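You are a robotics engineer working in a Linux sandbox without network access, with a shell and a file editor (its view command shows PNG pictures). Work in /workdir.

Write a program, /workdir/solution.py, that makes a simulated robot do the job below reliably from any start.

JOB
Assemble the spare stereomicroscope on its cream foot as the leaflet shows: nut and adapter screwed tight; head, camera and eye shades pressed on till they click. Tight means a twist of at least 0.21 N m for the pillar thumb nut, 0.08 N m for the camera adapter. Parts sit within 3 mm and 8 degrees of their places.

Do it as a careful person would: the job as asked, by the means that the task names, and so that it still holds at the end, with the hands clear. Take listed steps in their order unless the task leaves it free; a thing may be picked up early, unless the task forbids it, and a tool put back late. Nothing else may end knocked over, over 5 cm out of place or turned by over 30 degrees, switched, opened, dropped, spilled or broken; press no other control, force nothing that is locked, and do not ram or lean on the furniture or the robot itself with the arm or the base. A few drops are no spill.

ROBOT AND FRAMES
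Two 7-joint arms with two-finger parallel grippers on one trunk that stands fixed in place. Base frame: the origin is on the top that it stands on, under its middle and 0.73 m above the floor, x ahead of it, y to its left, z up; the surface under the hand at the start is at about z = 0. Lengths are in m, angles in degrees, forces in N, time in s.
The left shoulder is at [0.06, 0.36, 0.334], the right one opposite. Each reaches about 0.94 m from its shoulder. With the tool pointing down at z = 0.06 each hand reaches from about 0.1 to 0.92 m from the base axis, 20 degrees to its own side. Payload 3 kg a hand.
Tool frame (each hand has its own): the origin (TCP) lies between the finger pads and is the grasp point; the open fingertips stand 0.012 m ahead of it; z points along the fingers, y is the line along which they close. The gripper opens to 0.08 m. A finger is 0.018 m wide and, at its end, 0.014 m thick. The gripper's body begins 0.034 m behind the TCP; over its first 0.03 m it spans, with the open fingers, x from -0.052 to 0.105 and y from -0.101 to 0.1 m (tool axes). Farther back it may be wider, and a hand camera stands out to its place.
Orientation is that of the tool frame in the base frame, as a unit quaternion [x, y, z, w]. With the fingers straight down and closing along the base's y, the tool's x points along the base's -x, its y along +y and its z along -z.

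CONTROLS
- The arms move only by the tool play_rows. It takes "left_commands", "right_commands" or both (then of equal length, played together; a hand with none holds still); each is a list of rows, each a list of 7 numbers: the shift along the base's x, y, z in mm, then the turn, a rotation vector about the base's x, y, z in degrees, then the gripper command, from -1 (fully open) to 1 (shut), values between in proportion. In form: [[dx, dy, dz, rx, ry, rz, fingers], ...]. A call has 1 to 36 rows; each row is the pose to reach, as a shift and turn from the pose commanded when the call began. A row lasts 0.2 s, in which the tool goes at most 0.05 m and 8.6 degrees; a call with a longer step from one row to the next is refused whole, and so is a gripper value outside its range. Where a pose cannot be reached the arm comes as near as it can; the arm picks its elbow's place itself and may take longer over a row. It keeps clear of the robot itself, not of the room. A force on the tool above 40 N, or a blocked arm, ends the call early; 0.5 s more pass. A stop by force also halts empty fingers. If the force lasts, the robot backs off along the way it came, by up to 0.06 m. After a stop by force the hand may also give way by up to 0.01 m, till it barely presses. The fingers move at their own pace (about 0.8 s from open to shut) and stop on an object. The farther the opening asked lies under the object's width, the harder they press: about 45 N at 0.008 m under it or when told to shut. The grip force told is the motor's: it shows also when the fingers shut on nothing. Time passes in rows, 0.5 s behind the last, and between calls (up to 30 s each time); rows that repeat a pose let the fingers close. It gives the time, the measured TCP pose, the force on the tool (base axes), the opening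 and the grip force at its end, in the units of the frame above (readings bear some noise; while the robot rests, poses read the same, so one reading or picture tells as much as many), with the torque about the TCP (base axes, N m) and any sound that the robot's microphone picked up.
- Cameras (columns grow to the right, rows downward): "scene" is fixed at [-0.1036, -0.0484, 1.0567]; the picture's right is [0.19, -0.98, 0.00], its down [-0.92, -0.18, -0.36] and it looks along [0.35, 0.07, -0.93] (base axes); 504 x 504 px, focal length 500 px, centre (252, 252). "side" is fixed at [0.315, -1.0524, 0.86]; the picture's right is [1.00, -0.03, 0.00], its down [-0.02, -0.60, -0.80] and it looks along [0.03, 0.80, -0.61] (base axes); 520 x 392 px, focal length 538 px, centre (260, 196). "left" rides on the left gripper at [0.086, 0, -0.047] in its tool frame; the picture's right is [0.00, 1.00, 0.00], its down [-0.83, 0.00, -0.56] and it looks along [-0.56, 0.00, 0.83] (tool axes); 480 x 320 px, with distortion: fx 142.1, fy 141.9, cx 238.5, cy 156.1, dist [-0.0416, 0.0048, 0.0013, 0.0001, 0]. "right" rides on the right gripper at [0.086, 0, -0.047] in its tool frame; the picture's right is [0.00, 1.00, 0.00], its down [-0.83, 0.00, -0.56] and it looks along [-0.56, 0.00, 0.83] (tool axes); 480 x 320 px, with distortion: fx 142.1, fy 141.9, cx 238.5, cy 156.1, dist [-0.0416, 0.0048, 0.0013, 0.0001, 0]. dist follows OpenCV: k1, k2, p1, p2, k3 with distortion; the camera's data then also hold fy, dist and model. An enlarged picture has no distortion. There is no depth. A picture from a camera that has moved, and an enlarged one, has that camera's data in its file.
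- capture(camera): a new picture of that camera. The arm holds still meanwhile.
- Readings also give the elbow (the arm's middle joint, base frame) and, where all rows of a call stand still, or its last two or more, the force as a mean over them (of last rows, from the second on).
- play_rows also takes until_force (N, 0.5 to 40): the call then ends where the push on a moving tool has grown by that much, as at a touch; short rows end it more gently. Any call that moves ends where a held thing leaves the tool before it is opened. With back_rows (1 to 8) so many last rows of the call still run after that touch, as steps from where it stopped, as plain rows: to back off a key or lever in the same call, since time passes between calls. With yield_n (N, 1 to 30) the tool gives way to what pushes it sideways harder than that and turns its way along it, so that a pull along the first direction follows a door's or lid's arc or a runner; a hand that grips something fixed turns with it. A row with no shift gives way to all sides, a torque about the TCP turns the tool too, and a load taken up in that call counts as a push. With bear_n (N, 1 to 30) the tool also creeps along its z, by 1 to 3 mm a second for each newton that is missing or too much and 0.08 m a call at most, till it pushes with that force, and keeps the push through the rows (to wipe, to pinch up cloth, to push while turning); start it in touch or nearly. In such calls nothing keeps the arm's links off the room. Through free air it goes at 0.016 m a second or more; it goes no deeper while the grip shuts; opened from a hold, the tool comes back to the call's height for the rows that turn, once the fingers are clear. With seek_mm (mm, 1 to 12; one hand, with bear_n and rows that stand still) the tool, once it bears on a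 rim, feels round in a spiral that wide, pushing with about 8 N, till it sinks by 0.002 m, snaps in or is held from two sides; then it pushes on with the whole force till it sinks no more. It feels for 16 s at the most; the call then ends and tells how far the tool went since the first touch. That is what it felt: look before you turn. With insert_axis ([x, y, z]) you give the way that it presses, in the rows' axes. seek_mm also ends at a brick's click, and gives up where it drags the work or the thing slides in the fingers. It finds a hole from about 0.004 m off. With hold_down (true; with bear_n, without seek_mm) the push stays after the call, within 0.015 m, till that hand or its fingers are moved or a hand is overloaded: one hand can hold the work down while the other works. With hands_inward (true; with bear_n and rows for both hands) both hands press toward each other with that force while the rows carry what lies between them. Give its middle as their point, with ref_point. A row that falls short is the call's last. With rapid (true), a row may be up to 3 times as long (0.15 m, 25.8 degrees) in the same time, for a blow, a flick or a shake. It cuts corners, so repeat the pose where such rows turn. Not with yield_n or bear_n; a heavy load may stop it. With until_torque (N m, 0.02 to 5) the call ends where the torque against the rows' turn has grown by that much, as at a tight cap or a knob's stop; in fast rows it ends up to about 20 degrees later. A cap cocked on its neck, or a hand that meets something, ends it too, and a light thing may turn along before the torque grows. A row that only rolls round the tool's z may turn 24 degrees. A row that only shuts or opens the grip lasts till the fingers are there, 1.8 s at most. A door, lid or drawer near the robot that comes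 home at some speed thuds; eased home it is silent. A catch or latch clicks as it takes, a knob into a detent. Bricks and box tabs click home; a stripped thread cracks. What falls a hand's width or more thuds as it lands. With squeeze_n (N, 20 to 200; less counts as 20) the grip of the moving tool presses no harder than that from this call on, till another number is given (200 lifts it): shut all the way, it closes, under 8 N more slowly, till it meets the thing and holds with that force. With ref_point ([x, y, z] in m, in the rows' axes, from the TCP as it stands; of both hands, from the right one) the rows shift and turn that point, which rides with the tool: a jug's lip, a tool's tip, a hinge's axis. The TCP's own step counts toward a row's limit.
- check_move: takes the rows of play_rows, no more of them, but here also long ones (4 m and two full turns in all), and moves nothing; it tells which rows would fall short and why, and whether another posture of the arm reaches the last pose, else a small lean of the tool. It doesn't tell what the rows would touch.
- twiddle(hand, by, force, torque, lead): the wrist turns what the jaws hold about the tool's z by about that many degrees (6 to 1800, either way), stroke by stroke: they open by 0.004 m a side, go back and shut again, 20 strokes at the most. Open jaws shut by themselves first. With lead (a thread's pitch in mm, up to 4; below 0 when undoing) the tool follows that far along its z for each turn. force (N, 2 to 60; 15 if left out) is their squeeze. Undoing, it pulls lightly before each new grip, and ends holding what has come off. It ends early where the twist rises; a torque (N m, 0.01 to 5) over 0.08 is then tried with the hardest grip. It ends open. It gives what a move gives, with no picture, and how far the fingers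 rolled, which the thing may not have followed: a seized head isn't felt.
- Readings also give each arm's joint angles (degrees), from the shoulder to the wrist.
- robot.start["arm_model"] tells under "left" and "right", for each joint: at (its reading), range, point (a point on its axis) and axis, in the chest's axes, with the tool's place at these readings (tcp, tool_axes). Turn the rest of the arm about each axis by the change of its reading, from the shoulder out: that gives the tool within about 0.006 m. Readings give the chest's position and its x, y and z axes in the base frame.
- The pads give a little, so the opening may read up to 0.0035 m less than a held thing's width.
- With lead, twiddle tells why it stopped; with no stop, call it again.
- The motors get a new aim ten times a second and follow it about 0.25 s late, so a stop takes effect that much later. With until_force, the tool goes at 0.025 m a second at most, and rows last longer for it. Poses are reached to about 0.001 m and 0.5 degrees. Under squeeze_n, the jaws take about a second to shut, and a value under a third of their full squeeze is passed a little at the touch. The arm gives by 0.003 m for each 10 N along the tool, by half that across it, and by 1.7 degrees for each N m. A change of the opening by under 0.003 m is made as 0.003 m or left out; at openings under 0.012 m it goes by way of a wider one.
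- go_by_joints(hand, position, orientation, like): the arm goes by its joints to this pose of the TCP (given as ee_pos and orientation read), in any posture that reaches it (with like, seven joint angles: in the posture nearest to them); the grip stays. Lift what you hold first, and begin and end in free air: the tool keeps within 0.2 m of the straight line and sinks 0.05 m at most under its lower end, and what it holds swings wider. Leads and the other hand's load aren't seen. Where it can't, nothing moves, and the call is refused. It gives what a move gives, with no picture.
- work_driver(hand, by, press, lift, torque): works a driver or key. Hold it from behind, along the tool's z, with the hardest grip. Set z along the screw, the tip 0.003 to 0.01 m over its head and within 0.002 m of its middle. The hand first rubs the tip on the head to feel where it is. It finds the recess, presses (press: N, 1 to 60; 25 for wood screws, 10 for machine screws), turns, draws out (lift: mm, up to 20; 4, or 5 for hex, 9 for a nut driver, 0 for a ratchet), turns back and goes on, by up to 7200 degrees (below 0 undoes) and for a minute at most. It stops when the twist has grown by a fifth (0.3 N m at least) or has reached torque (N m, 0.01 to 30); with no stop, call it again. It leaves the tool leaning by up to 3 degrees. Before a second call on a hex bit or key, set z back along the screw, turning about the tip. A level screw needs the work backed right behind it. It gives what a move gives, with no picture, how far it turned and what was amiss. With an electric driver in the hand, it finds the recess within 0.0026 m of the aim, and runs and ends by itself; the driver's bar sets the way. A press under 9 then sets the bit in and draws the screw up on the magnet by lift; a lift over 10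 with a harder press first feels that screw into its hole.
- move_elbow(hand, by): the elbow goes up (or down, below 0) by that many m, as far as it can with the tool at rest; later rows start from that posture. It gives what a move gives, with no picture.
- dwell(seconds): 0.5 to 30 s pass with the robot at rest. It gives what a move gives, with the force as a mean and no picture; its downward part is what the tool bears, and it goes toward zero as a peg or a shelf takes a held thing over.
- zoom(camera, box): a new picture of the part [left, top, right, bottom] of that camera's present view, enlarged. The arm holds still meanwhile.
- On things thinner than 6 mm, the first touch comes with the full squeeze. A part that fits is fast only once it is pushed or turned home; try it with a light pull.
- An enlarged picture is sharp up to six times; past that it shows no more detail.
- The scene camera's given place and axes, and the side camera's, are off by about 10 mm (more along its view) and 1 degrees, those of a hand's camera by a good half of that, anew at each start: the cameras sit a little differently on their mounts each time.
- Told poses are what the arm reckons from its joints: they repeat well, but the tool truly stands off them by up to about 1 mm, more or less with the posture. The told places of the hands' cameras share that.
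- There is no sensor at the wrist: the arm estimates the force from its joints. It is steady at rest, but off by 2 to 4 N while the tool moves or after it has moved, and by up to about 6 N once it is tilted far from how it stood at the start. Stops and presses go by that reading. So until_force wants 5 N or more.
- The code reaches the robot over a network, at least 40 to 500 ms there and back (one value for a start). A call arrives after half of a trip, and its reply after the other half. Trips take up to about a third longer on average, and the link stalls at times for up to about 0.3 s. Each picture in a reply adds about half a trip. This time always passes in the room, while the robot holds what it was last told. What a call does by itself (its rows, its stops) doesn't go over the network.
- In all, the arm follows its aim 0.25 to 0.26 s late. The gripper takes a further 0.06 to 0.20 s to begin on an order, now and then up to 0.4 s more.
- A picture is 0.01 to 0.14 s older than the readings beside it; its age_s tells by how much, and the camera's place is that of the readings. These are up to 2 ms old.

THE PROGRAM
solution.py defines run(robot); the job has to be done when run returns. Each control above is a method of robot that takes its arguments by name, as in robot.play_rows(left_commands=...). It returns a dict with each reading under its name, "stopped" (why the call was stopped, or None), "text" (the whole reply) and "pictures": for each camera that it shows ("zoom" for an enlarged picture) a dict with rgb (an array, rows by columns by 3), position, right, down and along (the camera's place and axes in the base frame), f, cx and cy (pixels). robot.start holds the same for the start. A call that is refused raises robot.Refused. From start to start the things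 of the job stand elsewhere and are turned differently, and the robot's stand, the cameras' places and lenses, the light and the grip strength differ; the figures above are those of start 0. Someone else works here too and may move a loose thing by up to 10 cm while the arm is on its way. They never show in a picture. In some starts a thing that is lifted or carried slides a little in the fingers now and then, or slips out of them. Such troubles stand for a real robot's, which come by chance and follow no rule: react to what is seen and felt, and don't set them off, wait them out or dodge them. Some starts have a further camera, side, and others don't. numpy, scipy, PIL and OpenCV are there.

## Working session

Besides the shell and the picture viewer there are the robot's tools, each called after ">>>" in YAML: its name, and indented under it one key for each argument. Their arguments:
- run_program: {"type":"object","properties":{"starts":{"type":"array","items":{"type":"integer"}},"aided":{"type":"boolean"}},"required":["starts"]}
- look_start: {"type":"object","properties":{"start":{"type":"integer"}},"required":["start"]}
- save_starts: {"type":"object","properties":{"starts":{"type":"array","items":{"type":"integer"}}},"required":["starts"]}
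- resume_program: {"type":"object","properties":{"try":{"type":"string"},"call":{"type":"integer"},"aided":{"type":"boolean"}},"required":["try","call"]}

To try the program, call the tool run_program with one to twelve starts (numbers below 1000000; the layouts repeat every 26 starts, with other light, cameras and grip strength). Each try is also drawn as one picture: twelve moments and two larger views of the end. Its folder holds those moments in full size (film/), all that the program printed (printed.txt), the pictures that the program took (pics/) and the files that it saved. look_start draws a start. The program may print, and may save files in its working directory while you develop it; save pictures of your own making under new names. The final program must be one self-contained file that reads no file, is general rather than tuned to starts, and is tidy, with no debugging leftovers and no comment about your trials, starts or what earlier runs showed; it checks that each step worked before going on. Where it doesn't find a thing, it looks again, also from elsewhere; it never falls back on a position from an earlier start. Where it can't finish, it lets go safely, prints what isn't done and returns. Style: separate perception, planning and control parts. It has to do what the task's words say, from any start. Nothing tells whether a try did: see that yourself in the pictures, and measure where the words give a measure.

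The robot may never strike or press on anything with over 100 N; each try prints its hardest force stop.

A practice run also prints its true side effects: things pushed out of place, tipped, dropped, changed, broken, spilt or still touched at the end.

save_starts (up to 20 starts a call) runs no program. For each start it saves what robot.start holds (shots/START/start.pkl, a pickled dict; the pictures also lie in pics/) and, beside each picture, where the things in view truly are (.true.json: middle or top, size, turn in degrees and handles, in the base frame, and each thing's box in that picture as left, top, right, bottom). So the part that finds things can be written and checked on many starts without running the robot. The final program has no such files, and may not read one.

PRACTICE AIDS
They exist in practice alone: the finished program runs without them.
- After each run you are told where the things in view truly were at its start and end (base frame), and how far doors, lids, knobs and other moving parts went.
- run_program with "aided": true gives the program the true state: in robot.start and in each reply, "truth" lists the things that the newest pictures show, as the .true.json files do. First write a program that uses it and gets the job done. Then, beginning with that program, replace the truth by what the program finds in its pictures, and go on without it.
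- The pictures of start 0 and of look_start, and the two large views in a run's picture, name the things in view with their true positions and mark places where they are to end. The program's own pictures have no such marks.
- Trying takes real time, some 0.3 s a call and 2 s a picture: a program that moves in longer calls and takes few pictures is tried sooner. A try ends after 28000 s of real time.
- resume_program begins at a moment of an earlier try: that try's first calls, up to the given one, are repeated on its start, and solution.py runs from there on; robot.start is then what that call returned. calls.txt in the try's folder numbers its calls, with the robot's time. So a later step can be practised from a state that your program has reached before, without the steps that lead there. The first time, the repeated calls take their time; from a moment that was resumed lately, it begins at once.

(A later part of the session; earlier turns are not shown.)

```bash
cd /workdir; cat src/k_handler.py src/i_mover.py
```

```text
# ======================================================================================
# Control: taking, fitting, pressing and screwing
# ======================================================================================

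class Handler:
    """Does the hands' work, and checks by look and feel that each piece of it came off."""

    def __init__(self, mover, observer):
        self.mover, self.observer, self.bench, self.link = mover, observer, mover.bench, mover.link

    def measure(self, views, part, step):
        if part is self.bench.perched:
            self.observer.find_on_seat(views[-1], step)
        else:
            self.observer.find_loose(views, part, 0.015 if len(views) == 1 else 0)

    def reach(self, hand, grip, approach, part, step):
        """Puts the open fingers round a part, after measuring it from afar and from close by."""
        arm, way = self.mover.arms[hand], approach.way
        arm.asked_opening = approach.dock.opening(grip)
        self.mover.arrive(hand, approach)
        views = [self.observer.look(hand, part.centre, part.kind.radius + 0.025)]
        self.measure(views, part, step)
        tool = part.pose @ approach.turn @ grip.tool
        hover = ((transform(part.pose, part.kind.hull) - tool[:3, 3]) @ way).max() + 0.028
        arm.move(along(tool, way, hover))
        views.append(self.observer.look(hand, part.centre, part.kind.radius + 0.01))
        self.measure(views, part, step)
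        tool = part.pose @ approach.turn @ grip.tool
        arm.move(arm.steered(along(tool, way, hover - 0.008)))
        arm.touch(tool, 8, 0.005)
        if gap(arm.pose, tool) > 4 * MM:
            raise Surprise(f"the fingers met something on their way to the {part.kind.name}")

    def grasp(self, hand, grip, name):
        arm = self.mover.arms[hand]
        opening = arm.asked_opening
        arm.close()
        if not arm.grasps(grip.width):
            closed = arm.opening
            arm.open(opening)
            raise Surprise(f"the fingers closed to {closed / MM:.0f} mm, which does not fit the {name}")

    def pick(self, transfer, part, step):
        hand, arm = transfer.hand, self.mover.arms[transfer.hand]
        self.reach(hand, transfer.grip, transfer.pick, part, step)
        in_tool = inverse(arm.pose) @ part.pose @ transfer.pick.turn
        self.grasp(hand, transfer.grip, part.kind.name)
        self.bench.forget(part)
        self.mover.loads[hand] = Load(part, transfer.grip, in_tool, transfer.place)
        self.mover.withdraw(hand)

    def check_hold(self, hand):
        load = self.mover.loads[hand]
        if not self.mover.arms[hand].grasps(load.grip.width):
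            raise Surprise(f"the {load.part.kind.name} is no longer between the fingers")

    def release(self, hand, gape):
        self.mover.arms[hand].open(self.mover.arms[hand].opening + gape)
        self.mover.loads[hand] = None
        self.mover.withdraw(hand)

    def set_down(self, hand):
        """Leaves the held part on the table, at the place planned for it."""
        arm, load = self.mover.arms[hand], self.mover.loads[hand]
        self.mover.arrive(hand, load.place)
        self.check_hold(hand)
        self.observer.look(hand, transform(arm.pose @ load.in_tool, load.part.kind.centre), load.part.kind.radius + 0.015)
        tool = load.place.dock.pose @ load.place.turn @ inverse(load.in_tool)
        arm.move(along(tool, UP, 0.025))
        arm.touch(along(tool, UP, -0.008), 6)
        load.part.pose = load.place.landing
        self.bench.loose.append(load.part)
        self.release(hand, load.place.dock.gape)

    def aim_at_seat(self, hand, step, height):
        """The tool pose that holds the load so many mm above its seat."""
        load = self.mover.loads[hand]
        return self.bench.seat(step) @ load.place.turn @ mm(z=height) @ inverse(load.in_tool)

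    def height(self, hand, step):
        """How many mm the load is above its seat."""
        return (inverse(self.bench.seat(step)) @ self.mover.arms[hand].pose @ self.mover.loads[hand].in_tool)[2, 3] / MM

    def bring(self, hand, step):
        """Holds the load just short of its parent, in line with its seat."""
        arm, load = self.mover.arms[hand], self.mover.loads[hand]
        self.mover.arrive(hand, load.place)
        self.check_hold(hand)
        mouth = transform(self.bench.seat(step), (0, 0, step.entry * MM))
        views = [self.observer.look(hand, mouth - 0.02 * UP, 0.1)]
        self.observer.find_assembly(views[0])
        self.observer.find_seat(views, step, True)
        arm.move(self.aim_at_seat(hand, step, step.entry + 16))
        mouth = transform(self.bench.seat(step), (0, 0, (step.entry - 10) * MM))
        held = transform(arm.pose @ load.in_tool, step.kind.centre)
        views.append(self.observer.look(hand, (mouth + held) / 2, step.kind.radius + 0.02))
        self.observer.find_seat(views, step, False)
        self.check_hold(hand)
        for height in (9, 4):
            arm.move(arm.steered(self.aim_at_seat(hand, step, step.entry + height)))

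    def insert(self, hand, step):
        """Pushes the load lightly onto its parent, and feels for the hole if it meets a rim."""
        arm, way = self.mover.arms[hand], self.bench.seat(step)[:3, 2]
        goal, enough = (step.stop, 60) if step.action == "slide" else (-5, step.stop + 2.5)
        for attempt in range(3):
            if attempt:
                arm.seek(-way)
            arm.touch(self.aim_at_seat(hand, step, goal), 7, 0.002)
            self.check_hold(hand)
            if self.height(hand, step) < enough:
                return
        raise Trouble(f"the {step.kind.name} stays {self.height(hand, step):.0f} mm above its seat")

    def press(self, hand, step, clicks):
        """Pushes harder and harder till there have been more clicks than `clicks`."""
        for force in np.append(np.arange(10, step.effort, 4), [step.effort] * 2):
            if self.link.clicks == clicks:
                self.mover.arms[hand].feel(self.aim_at_seat(hand, step, -14), float(force), 0.002)
        if self.link.clicks == clicks:
            raise Trouble(f"the {step.kind.name} did not click")

    def mount(self, hand, step):
        """Fits the load and lets go of it."""
        self.bring(hand, step)
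        clicks = self.link.clicks
        self.insert(hand, step)
        if step.action == "press":
            self.press(hand, step, clicks)
        self.release(hand, self.mover.loads[hand].place.dock.gape)

    def inspect(self, hand, step):
        """Looks at this step's part on its parent. Returns its pose relative to its seat."""
        centre = transform(self.bench.seat(step), step.kind.centre)
        self.observer.find_on_seat(self.observer.look(hand, centre, step.kind.radius + 0.035), step)
        return inverse(self.bench.seat(step)) @ self.bench.perched.pose

    def steady_head(self, hand, grip, approach, offset):
        """Takes hold of the head from the side and brings it back from an offset to its place."""
        arm, head = self.mover.arms[hand], self.bench.find(HEAD)
        arm.asked_opening = approach.dock.opening(grip)
        self.mover.arrive(hand, approach)
        tool = head.pose @ grip.tool
        arm.move(along(tool, approach.way, 0.03))
        arm.touch(tool, 7)
        if gap(arm.pose, tool) > 4 * MM:
            raise Surprise("the fingers met something on their way to the head")
        self.grasp(hand, grip, head.kind.name)
        self.mover.steadying = hand
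        goal = head.pose @ inverse(offset)
        arm.follow([pose @ inverse(head.pose) @ arm.aim for pose in fine_path([head.pose, goal], MM, 3)[1:]])
        swing = goal @ inverse(head.pose)
        self.bench.move_from(head, swing)
        self.bench.head_turn, self.mover.exits[hand] = 0.0, swing @ self.mover.exits[hand]

    def free_head(self):
        hand, self.mover.steadying = self.mover.steadying, None
        if hand:
            self.release(hand, 0.02)

    def screw(self, hand, approach, step):
        """Turns a part that sits on its thread till the twist has risen to the step's effort."""
        arm = self.mover.arms[hand]
        self.reach(hand, SCREWING_GRIPS[step.kind], approach, self.bench.perched, step)
        height = (inverse(self.bench.seat(step)) @ self.bench.perched.pose)[2, 3] / MM
        tight = arm.twiddle(360 * (np.clip(height, 0, step.stop) / step.pitch + 2.5), step.effort, step.pitch)
        self.mover.withdraw(hand)
        self.free_head()
        return tight

# ======================================================================================
# Control: taking the arms through the room
# ======================================================================================

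@dataclass
class Load:
    part: Part
    grip: Grip
    in_tool: np.ndarray     # the part's pose in the tool frame
    place: Approach         # where it is to go
    failures: int = 0


def other_hand(hand):
    return HANDS[1 - HANDS.index(hand)]


class Mover:
    """Routes one arm at a time through free air. The other one is parked first, unless it is steadying the work."""

    def __init__(self, link, bench):
        self.link, self.bench = link, bench
        self.arms = {hand: Arm(link, hand) for hand in HANDS}
        self.loads = dict.fromkeys(HANDS)
        self.exits = dict.fromkeys(HANDS)       # for a hand in a dock, the pose from which it went in
        self.steadying = None

    def planner(self, hand, *without, other_posture=None):
        """A planner for one arm. Unless told otherwise, the other one is taken to be parked if it need not stay."""
        other = self.arms[other_hand(hand)]
        if other_posture is None:
            other_posture = other.posture if other.hand == self.steadying else PARKED
        frames, gripper = other.kinematics.frames(other_posture), hand_balls(other.opening)
        centres = np.vstack([link_centres(frames, other.kinematics.side), carried(frames[-1], gripper)])
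        posts = [post(x, y, r, z - r, z + r) for (x, y, z), r in zip(centres, np.append(LINK_RADII, gripper[:, 3]))]
        return Planner(self.arms[hand].kinematics, self.bench.blocks(*without) + posts)

    def planners(self, *without):
        return {hand: self.planner(hand, *without) for hand in HANDS if hand != self.steadying}

    def balls(self, hand):
        arm, load = self.arms[hand], self.loads[hand]
        balls = hand_balls(max(arm.opening, arm.asked_opening))
        if load is None:
            return balls
        hull = transform(load.in_tool, load.part.kind.outline)
        return np.vstack([balls, np.column_stack([hull, np.full(len(hull), 3 * MM)])])

    def route(self, hand, posture):
        """Takes an arm to a posture. Tells whether there was a free way."""
        arm = self.arms[hand]
        planner = self.planner(hand, other_posture=self.arms[other_hand(hand)].posture)
        stages = Router(planner, arm.posture, posture, self.balls(hand)).way()
        for path, end in stages or ():
            arm.follow(path)
            arm.take_posture(end)
        return bool(stages)

    def park(self, hand):
        arm = self.arms[hand]
        if gap(arm.pose, arm.kinematics.tool(PARKED)) > 0.03 and not self.route(hand, PARKED):
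            raise Trouble(f"the {hand} arm has no free way to its parking place")

    def make_room(self, hand):
        if other_hand(hand) != self.steadying:
            self.park(other_hand(hand))

    def arrive(self, hand, approach):
        """Takes a hand to the far end of a dock."""
        self.make_room(hand)
        if not self.route(hand, approach.posture):
            raise Trouble(f"the {hand} arm has no free way")
        self.exits[hand] = self.arms[hand].aim

    def withdraw(self, hand):
        """Takes a hand straight out of its dock, slowly at first and without turning it."""
        arm, exit = self.arms[hand], self.exits[hand]
        if exit is not None:
            end = arm.aim.copy()
            end[:3, 3] = exit[:3, 3]
            near = blend(arm.aim, end, min(0.03 / max(gap(arm.aim, end), 1e-6), 1))
            arm.follow(fine_path([arm.aim, near], 0.008)[1:] + fine_path([near, end])[1:])
            self.exits[hand] = None

    def visit(self, hand, poses):
        """Goes to the least awkward of some tool poses in free air. Tells whether one could be reached."""
        self.make_room(hand)
        planner, now, options = self.planner(hand), self.arms[hand].posture, []
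        for pose in poses:
            if planner.hand_clearance(pose, self.balls(hand)) > 0.025:
                cost, postures = planner.best_run([pose])
                options += [(cost + np.abs(postures[0] - now).max() / 200, postures[0])] if cost < 6 else []
        return any(self.route(hand, posture) for _, posture in sorted(options, key=lambda o: o[0])[:3])
```

```bash
cd /workdir; dev/d.sh 041_start5 760 830 2>&1 | cut -c1-200 | head -100; cat dev/d.sh
```

```text
dev/d.sh: line 3: printf: 041_start5: invalid octal number
ls: cannot access '/workdir/runs/033_start*/detail.txt': No such file or directory
#!/bin/bash
# d.sh run start firststep laststep [exclude regex]
f=$(ls /workdir/runs/$(printf %03d $1)_start*/detail.txt); awk -v a="$2" -v b="$3" '/^== step/{s=$3} s>=a && s<=b' $f | grep -v "^      # [0-9]* [a-z_]*  {'stops so far[^}]*}$" | grep -v "${4:-NOTHING}" | sed -E 's/ +/ /g' | cut -c1-${W:-150}
```

View /workdir/runs/041_start5/film.png

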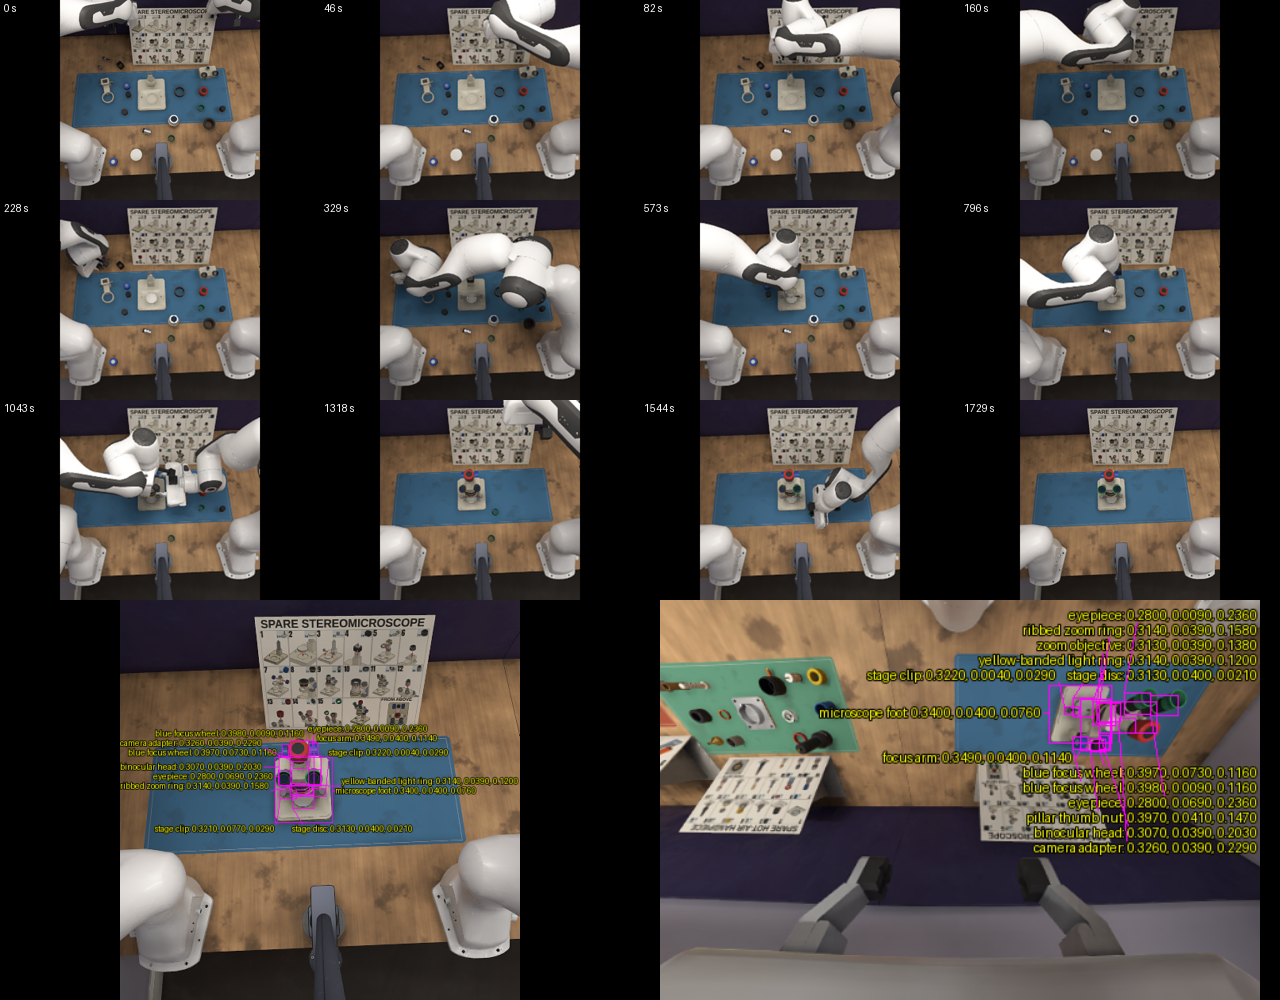

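```bash
cd /workdir; cat > dev/d.sh <<'E'
#!/bin/bash
# d.sh run start firststep laststep [exclude regex]
f=/workdir/runs/$(printf %03d $1)_start$2/detail.txt; awk -v a="$3" -v b="$4" '/^== step/{s=$3} s>=a && s<=b' $f | grep -v "^      # [0-9]* [a-z_]*  {'stops so far[^}]*}$" | grep -v "${5:-NOTHING}" | sed -E 's/ +/ /g' | cut -c1-${W:-150}
E
dev/d.sh 41 5 16 17 | head -90
```

```text
== step 16 eye shade call 590 t 1262.1 foot [341. 39.5 -89.7] head 0.9
 pick left [ 255. -213. 9.] up 1.00 grip [ 0. 0. 16. 0. 0. 0.] cost 0.3 0.3 0.1 [ 56. 28. 15. 115. -12. 38. 79.] [ 70. -31. 4. 154. -34. 54. 5.]
 v110 find_loose eye shade [-0.7 -0.4 -0. -0. 0. -0. ] 0.69 
 v110 bears_out eye shade [ 0. -0. -0. -0. 0. -0.] 0.69 col 0.96
 v111 find_loose eye shade [-0.1 0.1 0.2 -0. 0.1 -0. ] 0.62 
 v111 bears_out eye shade [ 0.1 0. -0.1 -0. 0. 0. ] 0.57 col 0.94
 feel 604 8 free [-0.8 -0.4 -0.8 -0.3 -0. 0.4] [ 0.6 -2. -1.6]
 closed 605 33.8 29.3
 # 607 play_rows stopped in row 1 (left hand): the held thing left the tool; the commanded pose is now the measured one {}
!! eye shade: the left arm was held up: stopped in row 1 (left hand): the held thing left the tool; the commanded pose is now the measured one
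follow False [341. 39.5 0. 0. 0. -89.7]
 ROUTE right True [ 21. 4. 23. 164. -81. 6. 99.] [ 27. 4. 18. 164. -80. 5. 99.]
 EXAM eye shade [116, 117] up [ 0. -0. -1.] [240. -80. 9.]
loose 2 [('eye shade', 240, -80)] missing [] top [-0.05 -0.62 0.73 0.64] easel [array([517. , -72.1, -1.8])]
 pick right [104. -51. 9.] up 1.00 grip [ 0. 0. 16. 0. -25. 0.] cost 5.2 3.6 0.4 [ 19. 12. 31. 157. -118. -21. 35.] [ 67. -34. -1. 160. -6. 34. -71.]
 v118 find_loose eye shade [-0.2 0.6 -0. -0. -0. 0. ] 0.73 
 v118 bears_out eye shade [-0. 0. -0. -0. -0. 0.] 0.73 col 0.91
 v119 find_loose eye shade [ 0.2 0.2 -0.1 -0. 0. -0. ] 0.65 
 v119 bears_out eye shade [ 0. 0. 0. -0. 0. -0.] 0.67 col 0.94
 feel 679 8 free [-0.1 0. -0.5 0. -0. 0. ] [0.3 0.2 1.9]
 closed 680 33.8 28.6
 v120 find_load eye shade [-0.1 0.1 -0.1 -0. 0. 0. ] 0.44 
 v120 find_load eye shade [-5.5 -0.1 8.4 -0. 15.7 0. ] 0.35 
 v120 find_assembly assembly [-0.9 -0.2 -0. 0. -0. -0. ] 0.61 
 v120 find_assembly assembly [-1.1 -0.3 -0. 0. 0. -0.1] 0.61 
 v120 find_fitted binocular head [ 1. 0.5 0. -0. 0. -0.5] 0.8 
 v120 find_fitted eyepiece [-0.3 -0.5 -0.1 0. -0. -0. ] 0.62 
 v121 find_load eye shade [-0.4 -0.1 -0.5 0. -0.5 -0. ] 0.51 
 v121 find_load eye shade [ 1.7 0.3 -1.5 -0.1 -0.8 0.1] 0.58 
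 v121 find_fitted binocular head [ 0.1 0.1 -0.1 0. -0. -0.2] 0.72 
 v121 find_fitted eyepiece [0.4 0.3 0.3 0.1 0. 0. ] 0.65 
 feel 690 7 HALT [-0.1 -0.3 2.7 -0. 0.2 -0.3] [-0.2 0. 3. ]
 feel 691 7 HALT [-0.3 0.1 2.6 0.1 -0.4 0.1] [-0.2 0.3 3.2]
 # 692 play_rows {'heard': 'snap'}
 feel 692 10.0 HALT [-0.1 0. 2.2 0.1 -0.4 -0. ] [-0.9 0.3 3.4]
== step 17 eye shade call 694 t 1416.5 foot [340.8 40.5 -89.7] head 0.2
 pick left [240. -80. 9.] up -1.00 grip [ 10. -0. -8.7 0. 150. 0. ] cost 11.5 0.8 0.5 [ 65. 24. 4. 116. -5. 70. -183.] [ 77. 34. -8. 106. -49. 63. -47
 v122 find_loose eye shade [-0.9 -0.1 -0.2 -0. -0. 0. ] 0.56 
 v122 bears_out eye shade [-0. 0.2 -0.2 -0.1 -0. 0. ] 0.56 col 0.97
 v123 find_loose eye shade [-0. 0.1 -0.1 -0.1 -0. 0. ] 0.53 
 v123 bears_out eye shade [-0.2 -0.1 0. -0.1 -0. 0. ] 0.44 col 0.97
 feel 704 8 free [-0.2 -0.1 -0.3 0. 0.4 0. ] [-1.3 -2.9 -1.2]
 closed 705 0.0 20.9
!! eye shade: the fingers closed to 0 mm, which does not fit the eye shade
follow False [340.8 40.5 0. 0. 0. -89.7]
 v127 confirms eye shade [-0.1 0.6 0. -0. -0. 0. ] 0.05 
 ROUTE right True [ 41. 4. 7. 163. -74. 5. 97.] [ 47. 4. 1. 163. -75. 5. 97.]
 EXAM eye shade [128, 129] up [ 0. -0. -1.] [235. -65. 9.]
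loose 1 [('eye shade', 235, -65)] missing [] top [-0.05 -0.62 0.73 0.64] easel [array([517. , -72.1, -1.8])]
 pick right [235. -65. 9.] up -1.00 grip [ 6.8 -0. -10.2 0. 160. 0. ] cost 12.5 1.5 0.4 [ 6. 5. 31. 155. -123. -16. 71.] [ 15. 6. -5. 153. 73. 63. 23.
 v130 find_loose eye shade [-0. 0.7 -0.2 -0. 0. -0. ] 0.61 
 v130 bears_out eye shade [ 0. 0.1 -0.2 -0.1 0. -0. ] 0.6 col 0.96
 v131 find_loose eye shade [-0. 0.2 -0.3 -0. 0. -0. ] 0.51 
 v131 bears_out eye shade [-0. 0.1 -0.1 -0. -0. 0. ] 0.44 col 0.94
 feel 778 8 free [ 0.1 -0.5 -0.7 -0.3 0.1 -0.1] [ 0.2 -0.5 2.6]
 closed 779 28.8 29.4
 set down right [ 382.1 -160. 21.1 0. -102. 0. ]
 v132 find_load eye shade [ 0.1 -0.6 0.2 0. -0. 0. ] 0.49 
 v132 find_load eye shade [ 3.3 0.1 -3.1 -0.2 1.1 0.1] 0.47 
 feel 787 6 HALT [ 258.8 187.8 -128. 30.8 -98.3 -39.1] [0. 0.3 3.3]
 feel 788 6 HALT [ 259.1 188.5 -128.6 31. -97.9 -39. ] [0.2 0.4 3.7]
 pick right [ 380. -160. 17.] up 0.14 grip [ 1. 0. 14.5 0. 100. 0. ] cost 5.3 0.4 0.4 [ 11. -1. 22. 159. 48. 24. 63.] [ 60. 48. 15. 67. -6. 157. 35.]
 ROUTE right True [ 31. -1. 2. 159. 48. 24. 63.] [ 11. -1. 22. 159. 48. 24. 63.]
 v133 find_loose eye shade [-0.3 2.8 -0.2 -0.1 -0. 0.1] 0.64 
 v133 bears_out eye shade [ 0. -0.1 -0.3 -0. -0. -0. ] 0.65 col 0.99
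 v134 find_loose eye shade [ 0. -0.1 -0.3 0. 0. 0. ] 0.62 
 v134 bears_out eye shade [ 0. -0.1 -0.2 0.1 0. -0. ] 0.62 col 0.99
 feel 799 8 free [-0.2 0.7 0.4 0. -0.2 0. ] [0.2 1.8 2.6]
 closed 800 33.8 29.0
 v135 find_load eye shade [-0.1 0.3 -0.1 -0. 0.1 0. ] 0.45 
 v135 find_load eye shade [ 0.5 0.2 -0.2 -0. 0.8 0. ] 0.47 
 v135 find_assembly assembly [ 0.1 -0. 0. 0. 0. 0. ] 0.33 
 v135 find_fitted binocular head [ 2.1 1.6 0. 0. 0. -4. ] 0.4 
 v135 find_fitted eyepiece [0. 0. 0. 0. 0. 0.] 0.0 
 v136 find_load eye shade [-0.1 0.2 0.1 -0. 0.5 0. ] 0.55 
 v136 find_load eye shade [-0.5 0.2 0.3 -0. 1.1 0. ] 0.56 
 v136 find_fitted binocular head [ 1.6 1.5 0.1 -0. 0. 1.7] 0.54 
 v136 find_fitted eyepiece [ 0.7 -0.1 0. 0.1 0.1 0. ] 0.22 
 feel 811 7 HALT [-0. 0.9 9.5 -0.1 -0. 0.1] [1.3 2.3 0.8]
 feel 812 7 HALT [-0. 0.3 8.4 0.1 -0.1 0.1] [ 0.7 0.9 -0.1]
 # 813 play_rows {'the right tool went since the first touch': [0.0004, 0.0013, -0.0012]}
 seek 813 [ 1.2 0.9 2.7 0.2 0. -0.7] [-4.3 1.4 9.6]
 # 814 play_rows {'heard': 'snap'}
 feel 814 7 HALT [ 1.4 0.5 1.8 0.2 -0.1 -1.3] [0.2 0.5 2.8]
 feel 815 7 HALT [ 1.3 1. 1.8 -0.1 -0. -0.8] [ 0.9 -0.9 2.1]
 v137 find_assembly assembly [ 0. -1. 0. 0. -0. 0.] 0.58 
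 v137 find_assembly assembly [ 0.1 -1.2 0. 0. -0. 0.3] 0.6 
 v137 head_offset microscope foot [ 0. -0.1 0. 0. -0. 0.2] 0.72 
 v137 find_fitted binocular head [ 2.3 1.9 -0. 0. -0. -1.1] 0.57 
 v138 find_assembly assembly [ 0.3 0.6 0. 0. 0. -0. ] 0.52 
```

```bash
cd /workdir; W=260 dev/d.sh 41 6 12 12 | head -60
```

```text
== step 12 camera adapter call 450 t 1017.6 foot [344. 54.9 -95.8] head 0.0
 pick right [ 52. -108. 14.] up 0.00 grip [ 3.2 3.8 20.5 37.9 104.1 104.1] cost 7.2 2.6 0.1 [ 52. 1. 24. 158. -153. -19. 91.] [62. 49. 2. 79. 34. 89. 37.]
 ROUTE right True [ 61. 1. 14. 158. -152. -19. 91.] [ 52. 1. 24. 158. -153. -19. 91.]
 v85 find_loose camera adapter [ 0.6 -0.6 -0.1 0. -0. -4.7] 0.56 
 v85 bears_out camera adapter [-0. 0. -0.1 0. -0. -0. ] 0.54 col 0.80
 v86 find_loose camera adapter [-0.1 -0. -0.1 -0. 0. -0.5] 0.47 
 v86 bears_out camera adapter [-0. -0.1 0. -0. 0. -0.1] 0.44 col 0.72
 feel 462 8 free [-0.5 0.7 -0. 0.1 -0. -0. ] [ 2.1 0.5 -1.9]
 closed 463 40.7 32.2
 set down right [240.5 240. 14.1 0. -90. 0. ]
 v87 find_load camera adapter [ 0.3 0.9 0.3 -0. 0. 0. ] 0.39 
 v87 find_load camera adapter [ 3. 0.4 -2.3 0.1 6.2 0. ] 0.43 
 feel 472 6 HALT [-152.4 173.9 -150.2 73.7 -88.5 -45.1] [ 1.8 1.3 -1.6]
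 feel 473 6 HALT [-152.5 173.9 -150.2 73.7 -88.5 -45.1] [ 2.2 1.4 -1.6]
 pick right [220. 240. 14.] up 0.00 grip [ 3.9 0. 22. 0. 75. 0. ] cost 10.7 6.7 0.2 [ 28. 59. 63. 95. -57. 80. -177.] [ 27. 18. 9. 114. 54. 102. 41.]
 v88 find_loose camera adapter [ 2.2 -1. 0. 0. 0. -0.6] 0.56 
 v88 bears_out camera adapter [-0. 0. 0.1 0. 0. 0. ] 0.58 col 0.89
 v89 find_loose camera adapter [-0.1 0.3 0.2 0.1 0. 0. ] 0.55 
 v89 bears_out camera adapter [ 0.1 0.5 0.3 -0. -0. 0.5] 0.58 col 0.95
 # 485 play_rows {'right hand out of reach, approached as far as the arm can': "row 3 (row 3: the arm would meet the robot's body; short by 0.004 m and 0.0 degrees)"}
 feel 485 8 HALT [ -5.4 -0.5 -20.6 -0.1 0.3 -0.3] [0.8 0.4 0.2]
 # 486 play_rows {'right hand out of reach, approached as far as the arm can': "row 1 (row 1: the arm would meet the robot's body; short by 0.004 m and 0.0 degrees)"}
 feel 486 8 HALT [ -5.5 -0.4 -20.6 -0.2 0.3 -0.2] [0.8 0.5 0.4]
!! camera adapter: the fingers met something on their way to the camera adapter
follow False [344. 54.9 0. 0. 0. -95.8]
loose 6 [('camera adapter', 222, 239)] missing [] top [-0.05 -0.62 0.73 0.64] easel [array([517.5, 33.7, -3.2])]
 pick right [222. 239. 14.] up 0.00 grip [ 4. 0. 21. 0. 90. 0.] cost 14.3 3.7 3.1 [ 52. 32. 24. 111. -19. 41. -197.] [ 40. 17. -9. 123. 73. 106. 37.]
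 v94 find_loose camera adapter [-0.4 0.4 0. 0. 0. -0.1] 0.56 
 v94 bears_out camera adapter [-0. 0. 0.1 0. 0. 0. ] 0.56 col 0.91
 v95 find_loose camera adapter [0.2 0. 0.3 0. 0. 0.2] 0.58 
 v95 bears_out camera adapter [-0. 0.1 0.1 -0. -0. 0.1] 0.59 col 0.93
 feel 546 8 free [-0.3 -0.2 0.5 0.2 0. -0.2] [ 2.2 0.2 -0.1]
 closed 547 28.5 32.0
 v96 find_load camera adapter [ 0.5 -0.1 0.7 0. -0.2 -0. ] 0.67 
 v96 find_load camera adapter [ 1.1 -0.2 7.8 0. 27.6 0. ] 0.64 
 v96 find_assembly assembly [ 0. -0. 0. 0. 0. 0.] 0.0 
 v96 find_fitted binocular head [ -4.9 0.3 -0. -0. -0. -23.9] 0.56 
 v97 find_load camera adapter [ 0.3 -0.1 0.3 0. -0.4 0. ] 0.63 
 v97 find_load camera adapter [ 0.5 -0.1 0.2 0. -0.4 0. ] 0.69 
 v97 find_fitted binocular head [-0.1 -0. -0. 0. -0. 0.5] 0.24 
 feel 557 7 HALT [ 0.4 0.6 3.6 0.1 -0.1 0.1] [ 1.8 2.4 -2.3]
 feel 558 7 HALT [ 0.4 0.6 3.6 -0. -0.1 0. ] [ 1.4 3.2 -3. ]
 v98 find_fitted binocular head [ 4.1 0.7 -0. 0. 0. 23.7] 0.75 
 v98 find_on_seat camera adapter [ 0.1 -0.1 0.2 0.2 0.2 -0. ] 0.74 
 v98 bears_out camera adapter [-0. -0. 0. 0. 0. 0.] 0.74 col 0.95
 ON SEAT camera adapter [ 0.6 0.9 4.2 0.2 0.2 -0. ]
 steady left [-38. 0. 25. 0. -90. 0.] 1.6 [ 10. 6. -9. 163. 86. 92. -169.]
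 feel 568 7 free [ 0.3 0. -0.5 0.1 0. -0. ] [-0.1 0.3 -3.5]
 closed 569 57.4 31.6
 screw right 0.2 [ 48. -8. 9. 131. 1. 57. 77.]
 v99 find_fitted binocular head [ 0.7 1.4 -0.1 -0.2 0.1 0.6] 0.65 
 v99 find_on_seat camera adapter [ 0.1 0.2 -1.2 -1.2 0.2 0. ] 0.53 
 v99 bears_out camera adapter [ 0. -0. -0.1 -0. 0. 0. ] 0.53 col 0.98
 ON SEAT camera adapter [-0.3 -1.3 2.8 -1.2 0.2 0. ]
 v100 find_fitted binocular head [ 0.3 -0.3 -0.1 -0.2 -0. 0.1] 0.71 
 v100 find_on_seat camera adapter [ 0.2 0.2 -1.3 -0.9 0.5 0. ] 0.52 
 v100 bears_out camera adapter [ 0. -0. -0. -0. 0. 0.] 0.52 col 0.97
 ON SEAT camera adapter [-0.4 -1.3 2.7 -0.9 0.5 0. ]
 feel 579 8 free [-0.3 -0. -0.5 -0.2 0.1 0. ] [ 2.9 0.6 -0.3]
 # 580 twiddle {'fingers rolled': 440.0, 'strokes': 7}
```

>>> run_program:
  starts: [7,8,9,10,11,12]

```text
start 7: the program ran to its end; ended at 1177 s after 573 calls; force stops 0; side effects: none; picture: runs/042_start7/film.png
truly, at the start (base frame, m): microscope foot middle [0.384, 0.158, 0.076], turned -88.0 degrees; stage disc middle [0.123, 0.473, 0.005], turned -55.0 degrees; stage clip middle [0.147, 0.251, 0.009], turned 140.0 degrees; stage clip middle [0.176, 0.351, 0.009], turned -164.0 degrees; stop collar middle [0.199, 0.073, 0.012], turned -87.0 degrees; focus arm middle [0.536, 0.491, 0.024], turned -179.0 degrees; blue focus wheel middle [0.217, 0.209, 0.01], turned -86.0 degrees; blue focus wheel middle [0.444, 0.432, 0.01], turned 91.0 degrees; yellow-banded light ring middle [0.426, -0.061, 0.018], turned 88.0 degrees; zoom objective middle [0.265, 0.026, 0.044], turned -103.0 degrees; ribbed zoom ring middle [0.062, -0.098, 0.01], turned 67.0 degrees; eyepiece middle [0.484, -0.208, 0.025], turned 161.0 degrees; eyepiece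 middle [0.359, -0.021, 0.025], turned 125.0 degrees; pillar thumb nut middle [0.435, 0.536, 0.01], turned 9.0 degrees; binocular head middle [0.276, 0.325, 0.035], turned 137.0 degrees; camera adapter middle [0.198, -0.036, 0.015], turned 70.0 degrees
truly, at the end (base frame, m): microscope foot middle [0.385, 0.158, 0.076], turned -88.0 degrees; stage disc middle [0.358, 0.157, 0.021], turned 109.0 degrees; stage clip middle [0.367, 0.121, 0.029], turned 91.0 degrees; stage clip middle [0.364, 0.193, 0.029], turned -88.0 degrees; stop collar middle [0.442, 0.16, 0.078], turned -88.0 degrees; focus arm middle [0.394, 0.158, 0.114], turned -88.0 degrees; blue focus wheel middle [0.44, 0.192, 0.116], turned 2.0 degrees; blue focus wheel middle [0.443, 0.128, 0.116], turned -178.0 degrees; yellow-banded light ring middle [0.358, 0.156, 0.12], turned 47.0 degrees; zoom objective middle [0.357, 0.156, 0.138], turned 169.0 degrees; ribbed zoom ring middle [0.358, 0.156, 0.158], turned 146.0 degrees; eyepiece middle [0.484, -0.208, 0.025], turned 161.0 degrees; eyepiece middle [0.359, -0.021, 0.025], turned 125.0 degrees; pillar thumb nut middle [0.441, 0.16, 0.147], turned -151.0 degrees; binocular head middle [0.028, 0.101, 0.029], turned -57.0 degrees; camera adapter middle [0.198, -0.036, 0.015], turned 70.0 degrees
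focus arm: the left arm was held up: stopped in row 5 (left hand): the held thing left the tool; the commanded pose is now the measured one
binocular head: the right arm was held up: stopped in row 3 (right hand): the held thing left the tool; the commanded pose is now the measured one
binocular head: no hand can bring the binocular head to its seat
binocular head: no hand can bring the binocular head to its seat
binocular head: no hand can bring the binocular head to its seat
binocular head: no hand can bring the binocular head to its seat
binocular head: no hand can bring the binocular head to its seat
binocular head: no hand can bring the binocular head to its seat
binocular head: no hand can bring the binocular head to its seat
binocular head: no hand can bring the binocular head to its seat
binocular head: no hand can bring the binocular head to its seat
binocular head: no hand can bring the binocular head to its seat
binocular head: no hand can bring the binocular head to its seat
Stopped: the binocular head could not be fitted. Not fitted: binocular head, camera adapter, camera, eyepiece, eyepiece, eye shade, eye shade.
calls 573 t 1177.3 cpu 119

start 8: the program ran to its end; ended at 1677 s after 738 calls; force stops 0; side effects: none; picture: runs/042_start8/film.png
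truly, at the start (base frame, m): microscope foot middle [0.361, 0.01, 0.076], turned -90.0 degrees; stage disc middle [0.309, 0.42, 0.005], turned -173.0 degrees; stage clip middle [0.159, 0.083, 0.009], turned 131.0 degrees; stage clip middle [0.469, 0.345, 0.009], turned 10.0 degrees; stop collar middle [0.327, -0.127, 0.012], turned -127.0 degrees; focus arm middle [0.291, 0.292, 0.024], turned 129.0 degrees; blue focus wheel middle [0.471, 0.419, 0.01], turned 67.0 degrees; blue focus wheel middle [0.089, 0.128, 0.01], turned 117.0 degrees; yellow-banded light ring middle [0.257, 0.139, 0.018], turned 118.0 degrees; zoom objective middle [0.213, -0.033, 0.044], turned -3.0 degrees; ribbed zoom ring middle [0.194, -0.27, 0.01], turned -145.0 degrees; eyepiece middle [0.525, -0.271, 0.025], turned 127.0 degrees; eyepiece middle [0.44, 0.164, 0.025], turned 123.0 degrees; pillar thumb nut middle [0.341, 0.135, 0.01], turned 169.0 degrees; binocular head middle [0.22, -0.133, 0.035], turned -1.0 degrees; camera adapter middle [0.093, 0.003, 0.015], turned -167.0 degrees
truly, at the end (base frame, m): microscope foot middle [0.361, 0.01, 0.076], turned -90.0 degrees; stage disc middle [0.334, 0.01, 0.021], turned 141.0 degrees; stage clip middle [0.341, 0.046, 0.029], turned -97.0 degrees; stage clip middle [0.343, -0.026, 0.029], turned 89.0 degrees; stop collar middle [0.418, 0.009, 0.078], turned -90.0 degrees; focus arm middle [0.37, 0.009, 0.114], turned -89.0 degrees; blue focus wheel middle [0.419, -0.022, 0.116], turned 1.0 degrees; blue focus wheel middle [0.418, 0.042, 0.116], turned 1.0 degrees; yellow-banded light ring middle [0.334, 0.009, 0.12], turned 66.0 degrees; zoom objective middle [0.334, 0.01, 0.138], turned -92.0 degrees; ribbed zoom ring middle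 [0.335, 0.01, 0.158], turned -85.0 degrees; eyepiece middle [0.301, 0.04, 0.236], turned -55.0 degrees; eyepiece middle [0.301, -0.02, 0.236], turned 2.0 degrees; pillar thumb nut middle [0.418, 0.01, 0.147], turned 90.0 degrees; binocular head middle [0.328, 0.01, 0.203], turned -90.0 degrees; camera adapter middle [0.347, 0.01, 0.229], turned -180.0 degrees
zoom ring: the left arm was held up: left hand out of reach, approached as far as the arm can
The microscope is assembled.
calls 738 t 1676.6 cpu 107

start 9: the program ran to its end; ended at 29 s after 30 calls; force stops 0; side effects: none; picture: runs/042_start9/film.png
truly, at the start (base frame, m): microscope foot middle [0.375, -0.086, 0.076], turned -97.0 degrees; stage disc middle [0.352, 0.063, 0.005], turned 87.0 degrees; stage clip middle [0.211, 0.322, 0.009], turned -24.0 degrees; stage clip middle [0.101, 0.083, 0.009], turned -17.0 degrees; stop collar middle [0.162, -0.007, 0.012], turned -38.0 degrees; focus arm middle [0.426, 0.225, 0.024], turned -19.0 degrees; blue focus wheel middle [0.337, 0.396, 0.01], turned 27.0 degrees; blue focus wheel middle [0.54, 0.267, 0.01], turned 82.0 degrees; yellow-banded light ring middle [0.142, -0.214, 0.018], turned 89.0 degrees; zoom objective middle [0.185, -0.115, 0.044], turned 20.0 degrees; ribbed zoom ring middle [0.176, -0.445, 0.01], turned 40.0 degrees; eyepiece middle [0.5, -0.336, 0.025], turned -180.0 degrees; eyepiece middle [0.42, -0.336, 0.025], turned 101.0 degrees; pillar thumb nut middle [0.439, -0.21, 0.01], turned -148.0 degrees; binocular head middle [0.325, -0.274, 0.035], turned -155.0 degrees; camera adapter middle [0.363, -0.403, 0.015], turned -96.0 degrees
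truly, at the end (base frame, m): microscope foot middle [0.375, -0.086, 0.076], turned -97.0 degrees; stage disc middle [0.352, 0.063, 0.005], turned 87.0 degrees; stage clip middle [0.211, 0.322, 0.009], turned -24.0 degrees; stage clip middle [0.101, 0.083, 0.009], turned -17.0 degrees; stop collar middle [0.162, -0.007, 0.012], turned -38.0 degrees; focus arm middle [0.426, 0.225, 0.024], turned -19.0 degrees; blue focus wheel middle [0.337, 0.396, 0.01], turned 27.0 degrees; blue focus wheel middle [0.54, 0.267, 0.01], turned 82.0 degrees; yellow-banded light ring middle [0.142, -0.214, 0.018], turned 89.0 degrees; zoom objective middle [0.185, -0.115, 0.044], turned 20.0 degrees; ribbed zoom ring middle [0.176, -0.445, 0.01], turned 40.0 degrees; eyepiece middle [0.5, -0.336, 0.025], turned -180.0 degrees; eyepiece middle [0.42, -0.336, 0.025], turned 101.0 degrees; pillar thumb nut middle [0.439, -0.21, 0.01], turned -148.0 degrees; binocular head middle [0.325, -0.274, 0.035], turned -155.0 degrees; camera adapter middle [0.363, -0.403, 0.015], turned -96.0 degrees
Stopped: the left arm was held up: stopped in row 11 (left hand): the arm was blocked (forearm on something outside); the commanded pose is now the measured one. Not fitted: stage disc, stage clip, stage clip, stop collar, focus arm, pillar thumb nut, focus wheel, focus wheel, light ring, zoom objective, zoom ring, binocular head, camera adapter, camera, eyepiece, eyepiece, eye shade, eye shade.
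calls 30 t 29.1 cpu 0

start 10: the program ran to its end; ended at 28 s after 26 calls; force stops 0; side effects: none; picture: runs/042_start10/film.png
truly, at the start (base frame, m): microscope foot middle [0.295, -0.072, 0.076], turned -89.0 degrees; stage disc middle [0.149, -0.026, 0.005], turned 161.0 degrees; stage clip middle [0.253, 0.212, 0.009], turned -109.0 degrees; stage clip middle [0.376, 0.049, 0.009], turned 80.0 degrees; stop collar middle [0.298, 0.307, 0.012], turned -53.0 degrees; focus arm middle [0.438, 0.269, 0.024], turned -132.0 degrees; blue focus wheel middle [0.431, -0.007, 0.01], turned 88.0 degrees; blue focus wheel middle [0.146, 0.204, 0.01], turned -176.0 degrees; yellow-banded light ring middle [0.3, 0.127, 0.018], turned -76.0 degrees; zoom objective middle [0.364, -0.354, 0.044], turned 127.0 degrees; ribbed zoom ring middle [0.458, -0.267, 0.01], turned 97.0 degrees; eyepiece middle [0.109, -0.109, 0.025], turned 112.0 degrees; eyepiece middle [0.265, -0.335, 0.025], turned -150.0 degrees; pillar thumb nut middle [0.468, -0.186, 0.01], turned -72.0 degrees; binocular head middle [0.276, -0.226, 0.035], turned -95.0 degrees; camera adapter middle [0.52, -0.38, 0.015], turned -156.0 degrees
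truly, at the end (base frame, m): microscope foot middle [0.295, -0.072, 0.076], turned -89.0 degrees; stage disc middle [0.149, -0.026, 0.005], turned 161.0 degrees; stage clip middle [0.253, 0.212, 0.009], turned -109.0 degrees; stage clip middle [0.376, 0.049, 0.009], turned 80.0 degrees; stop collar middle [0.298, 0.307, 0.012], turned -53.0 degrees; focus arm middle [0.438, 0.269, 0.024], turned -132.0 degrees; blue focus wheel middle [0.431, -0.007, 0.01], turned 88.0 degrees; blue focus wheel middle [0.146, 0.204, 0.01], turned -176.0 degrees; yellow-banded light ring middle [0.3, 0.127, 0.018], turned -76.0 degrees; zoom objective middle [0.364, -0.354, 0.044], turned 127.0 degrees; ribbed zoom ring middle [0.458, -0.267, 0.01], turned 97.0 degrees; eyepiece middle [0.109, -0.109, 0.025], turned 112.0 degrees; eyepiece middle [0.265, -0.335, 0.025], turned -150.0 degrees; pillar thumb nut middle [0.468, -0.186, 0.01], turned -72.0 degrees; binocular head middle [0.276, -0.226, 0.035], turned -95.0 degrees; camera adapter middle [0.52, -0.38, 0.015], turned -156.0 degrees
Stopped: the left arm was held up: stopped in row 11 (left hand): the arm was blocked; the commanded pose is now the measured one. Not fitted: stage disc, stage clip, stage clip, stop collar, focus arm, pillar thumb nut, focus wheel, focus wheel, light ring, zoom objective, zoom ring, binocular head, camera adapter, camera, eyepiece, eyepiece, eye shade, eye shade.
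calls 26 t 27.5 cpu 0

start 11: the program ran to its end; ended at 1687 s after 737 calls; force stops 0; side effects: none; picture: runs/042_start11/film.png
truly, at the start (base frame, m): microscope foot middle [0.327, -0.059, 0.076], turned -93.0 degrees; stage disc middle [0.293, 0.185, 0.005], turned -147.0 degrees; stage clip middle [0.095, 0.163, 0.009], turned -99.0 degrees; stage clip middle [0.351, 0.311, 0.009], turned -65.0 degrees; stop collar middle [0.189, 0.253, 0.012], turned -15.0 degrees; focus arm middle [0.46, 0.356, 0.024], turned -157.0 degrees; blue focus wheel middle [0.084, 0.099, 0.01], turned 83.0 degrees; blue focus wheel middle [0.437, 0.243, 0.01], turned 4.0 degrees; yellow-banded light ring middle [0.21, 0.085, 0.018], turned 127.0 degrees; zoom objective middle [0.217, -0.365, 0.044], turned -124.0 degrees; ribbed zoom ring middle [0.367, -0.22, 0.01], turned -117.0 degrees; eyepiece middle [0.189, -0.088, 0.025], turned 18.0 degrees; eyepiece middle [0.384, 0.12, 0.025], turned -121.0 degrees; pillar thumb nut middle [0.37, 0.236, 0.01], turned -170.0 degrees; binocular head middle [0.453, -0.348, 0.035], turned 78.0 degrees; camera adapter middle [0.276, -0.221, 0.015], turned 86.0 degrees
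truly, at the end (base frame, m): microscope foot middle [0.327, -0.059, 0.076], turned -93.0 degrees; stage disc middle [0.3, -0.058, 0.021], turned -15.0 degrees; stage clip middle [0.311, -0.022, 0.029], turned -92.0 degrees; stage clip middle [0.306, -0.094, 0.029], turned 89.0 degrees; stop collar middle [0.384, -0.062, 0.078], turned 86.0 degrees; focus arm middle [0.336, -0.059, 0.114], turned -94.0 degrees; blue focus wheel middle [0.386, -0.03, 0.116], turned -3.0 degrees; blue focus wheel middle [0.382, -0.094, 0.116], turned -4.0 degrees; yellow-banded light ring middle [0.301, -0.057, 0.12], turned 78.0 degrees; zoom objective middle [0.301, -0.057, 0.138], turned -36.0 degrees; ribbed zoom ring middle [0.301, -0.057, 0.158], turned -166.0 degrees; eyepiece middle [0.269, -0.025, 0.236], turned 131.0 degrees; eyepiece middle [0.266, -0.085, 0.236], turned 142.0 degrees; pillar thumb nut middle [0.384, -0.062, 0.147], turned 15.0 degrees; binocular head middle [0.294, -0.057, 0.203], turned -93.0 degrees; camera adapter middle [0.314, -0.058, 0.229], turned 163.0 degrees
stop collar: the stop collar sits 4 mm high and 1 degrees off
eye shade: the fingers met something on their way to the eye shade
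The microscope is assembled.
calls 737 t 1686.5 cpu 107

start 12: the program ran to its end; ended at 1481 s after 655 calls; force stops 0; side effects: none; picture: runs/042_start12/film.png
truly, at the start (base frame, m): microscope foot middle [0.373, 0.128, 0.076], turned -84.0 degrees; stage disc middle [0.353, 0.466, 0.005], turned -74.0 degrees; stage clip middle [0.236, 0.163, 0.009], turned 111.0 degrees; stage clip middle [0.086, 0.138, 0.009], turned -149.0 degrees; stop collar middle [0.275, 0.592, 0.012], turned -9.0 degrees; focus arm middle [0.382, 0.363, 0.024], turned 82.0 degrees; blue focus wheel middle [0.349, 0.257, 0.01], turned -124.0 degrees; blue focus wheel middle [0.432, 0.464, 0.01], turned 129.0 degrees; yellow-banded light ring middle [0.157, 0.067, 0.018], turned -20.0 degrees; zoom objective middle [0.262, -0.012, 0.044], turned -12.0 degrees; ribbed zoom ring middle [0.352, -0.276, 0.01], turned 122.0 degrees; eyepiece middle [0.497, -0.183, 0.025], turned -65.0 degrees; eyepiece middle [0.267, -0.151, 0.025], turned -55.0 degrees; pillar thumb nut middle [0.162, 0.223, 0.01], turned 6.0 degrees; binocular head middle [0.396, -0.031, 0.035], turned 22.0 degrees; camera adapter middle [0.546, -0.25, 0.015], turned -156.0 degrees
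truly, at the end (base frame, m): microscope foot middle [0.374, 0.128, 0.076], turned -84.0 degrees; stage disc middle [0.347, 0.125, 0.021], turned 112.0 degrees; stage clip middle [0.359, 0.09, 0.029], turned 95.0 degrees; stage clip middle [0.351, 0.162, 0.029], turned -85.0 degrees; stop collar middle [0.43, 0.133, 0.078], turned 96.0 degrees; focus arm middle [0.383, 0.128, 0.114], turned -83.0 degrees; blue focus wheel middle [0.427, 0.165, 0.116], turned 7.0 degrees; blue focus wheel middle [0.434, 0.102, 0.116], turned 7.0 degrees; yellow-banded light ring middle [0.347, 0.125, 0.12], turned 119.0 degrees; zoom objective middle [0.346, 0.125, 0.138], turned -97.0 degrees; ribbed zoom ring middle [0.346, 0.124, 0.158], turned 38.0 degrees; eyepiece middle [0.316, 0.092, 0.236], turned -65.0 degrees; eyepiece middle [0.311, 0.152, 0.236], turned -6.0 degrees; pillar thumb nut middle [0.43, 0.134, 0.147], turned 137.0 degrees; binocular head middle [0.34, 0.124, 0.203], turned -85.0 degrees; camera adapter middle [0.359, 0.126, 0.229], turned 154.0 degrees
The microscope is assembled.
calls 655 t 1481.4 cpu 105
```

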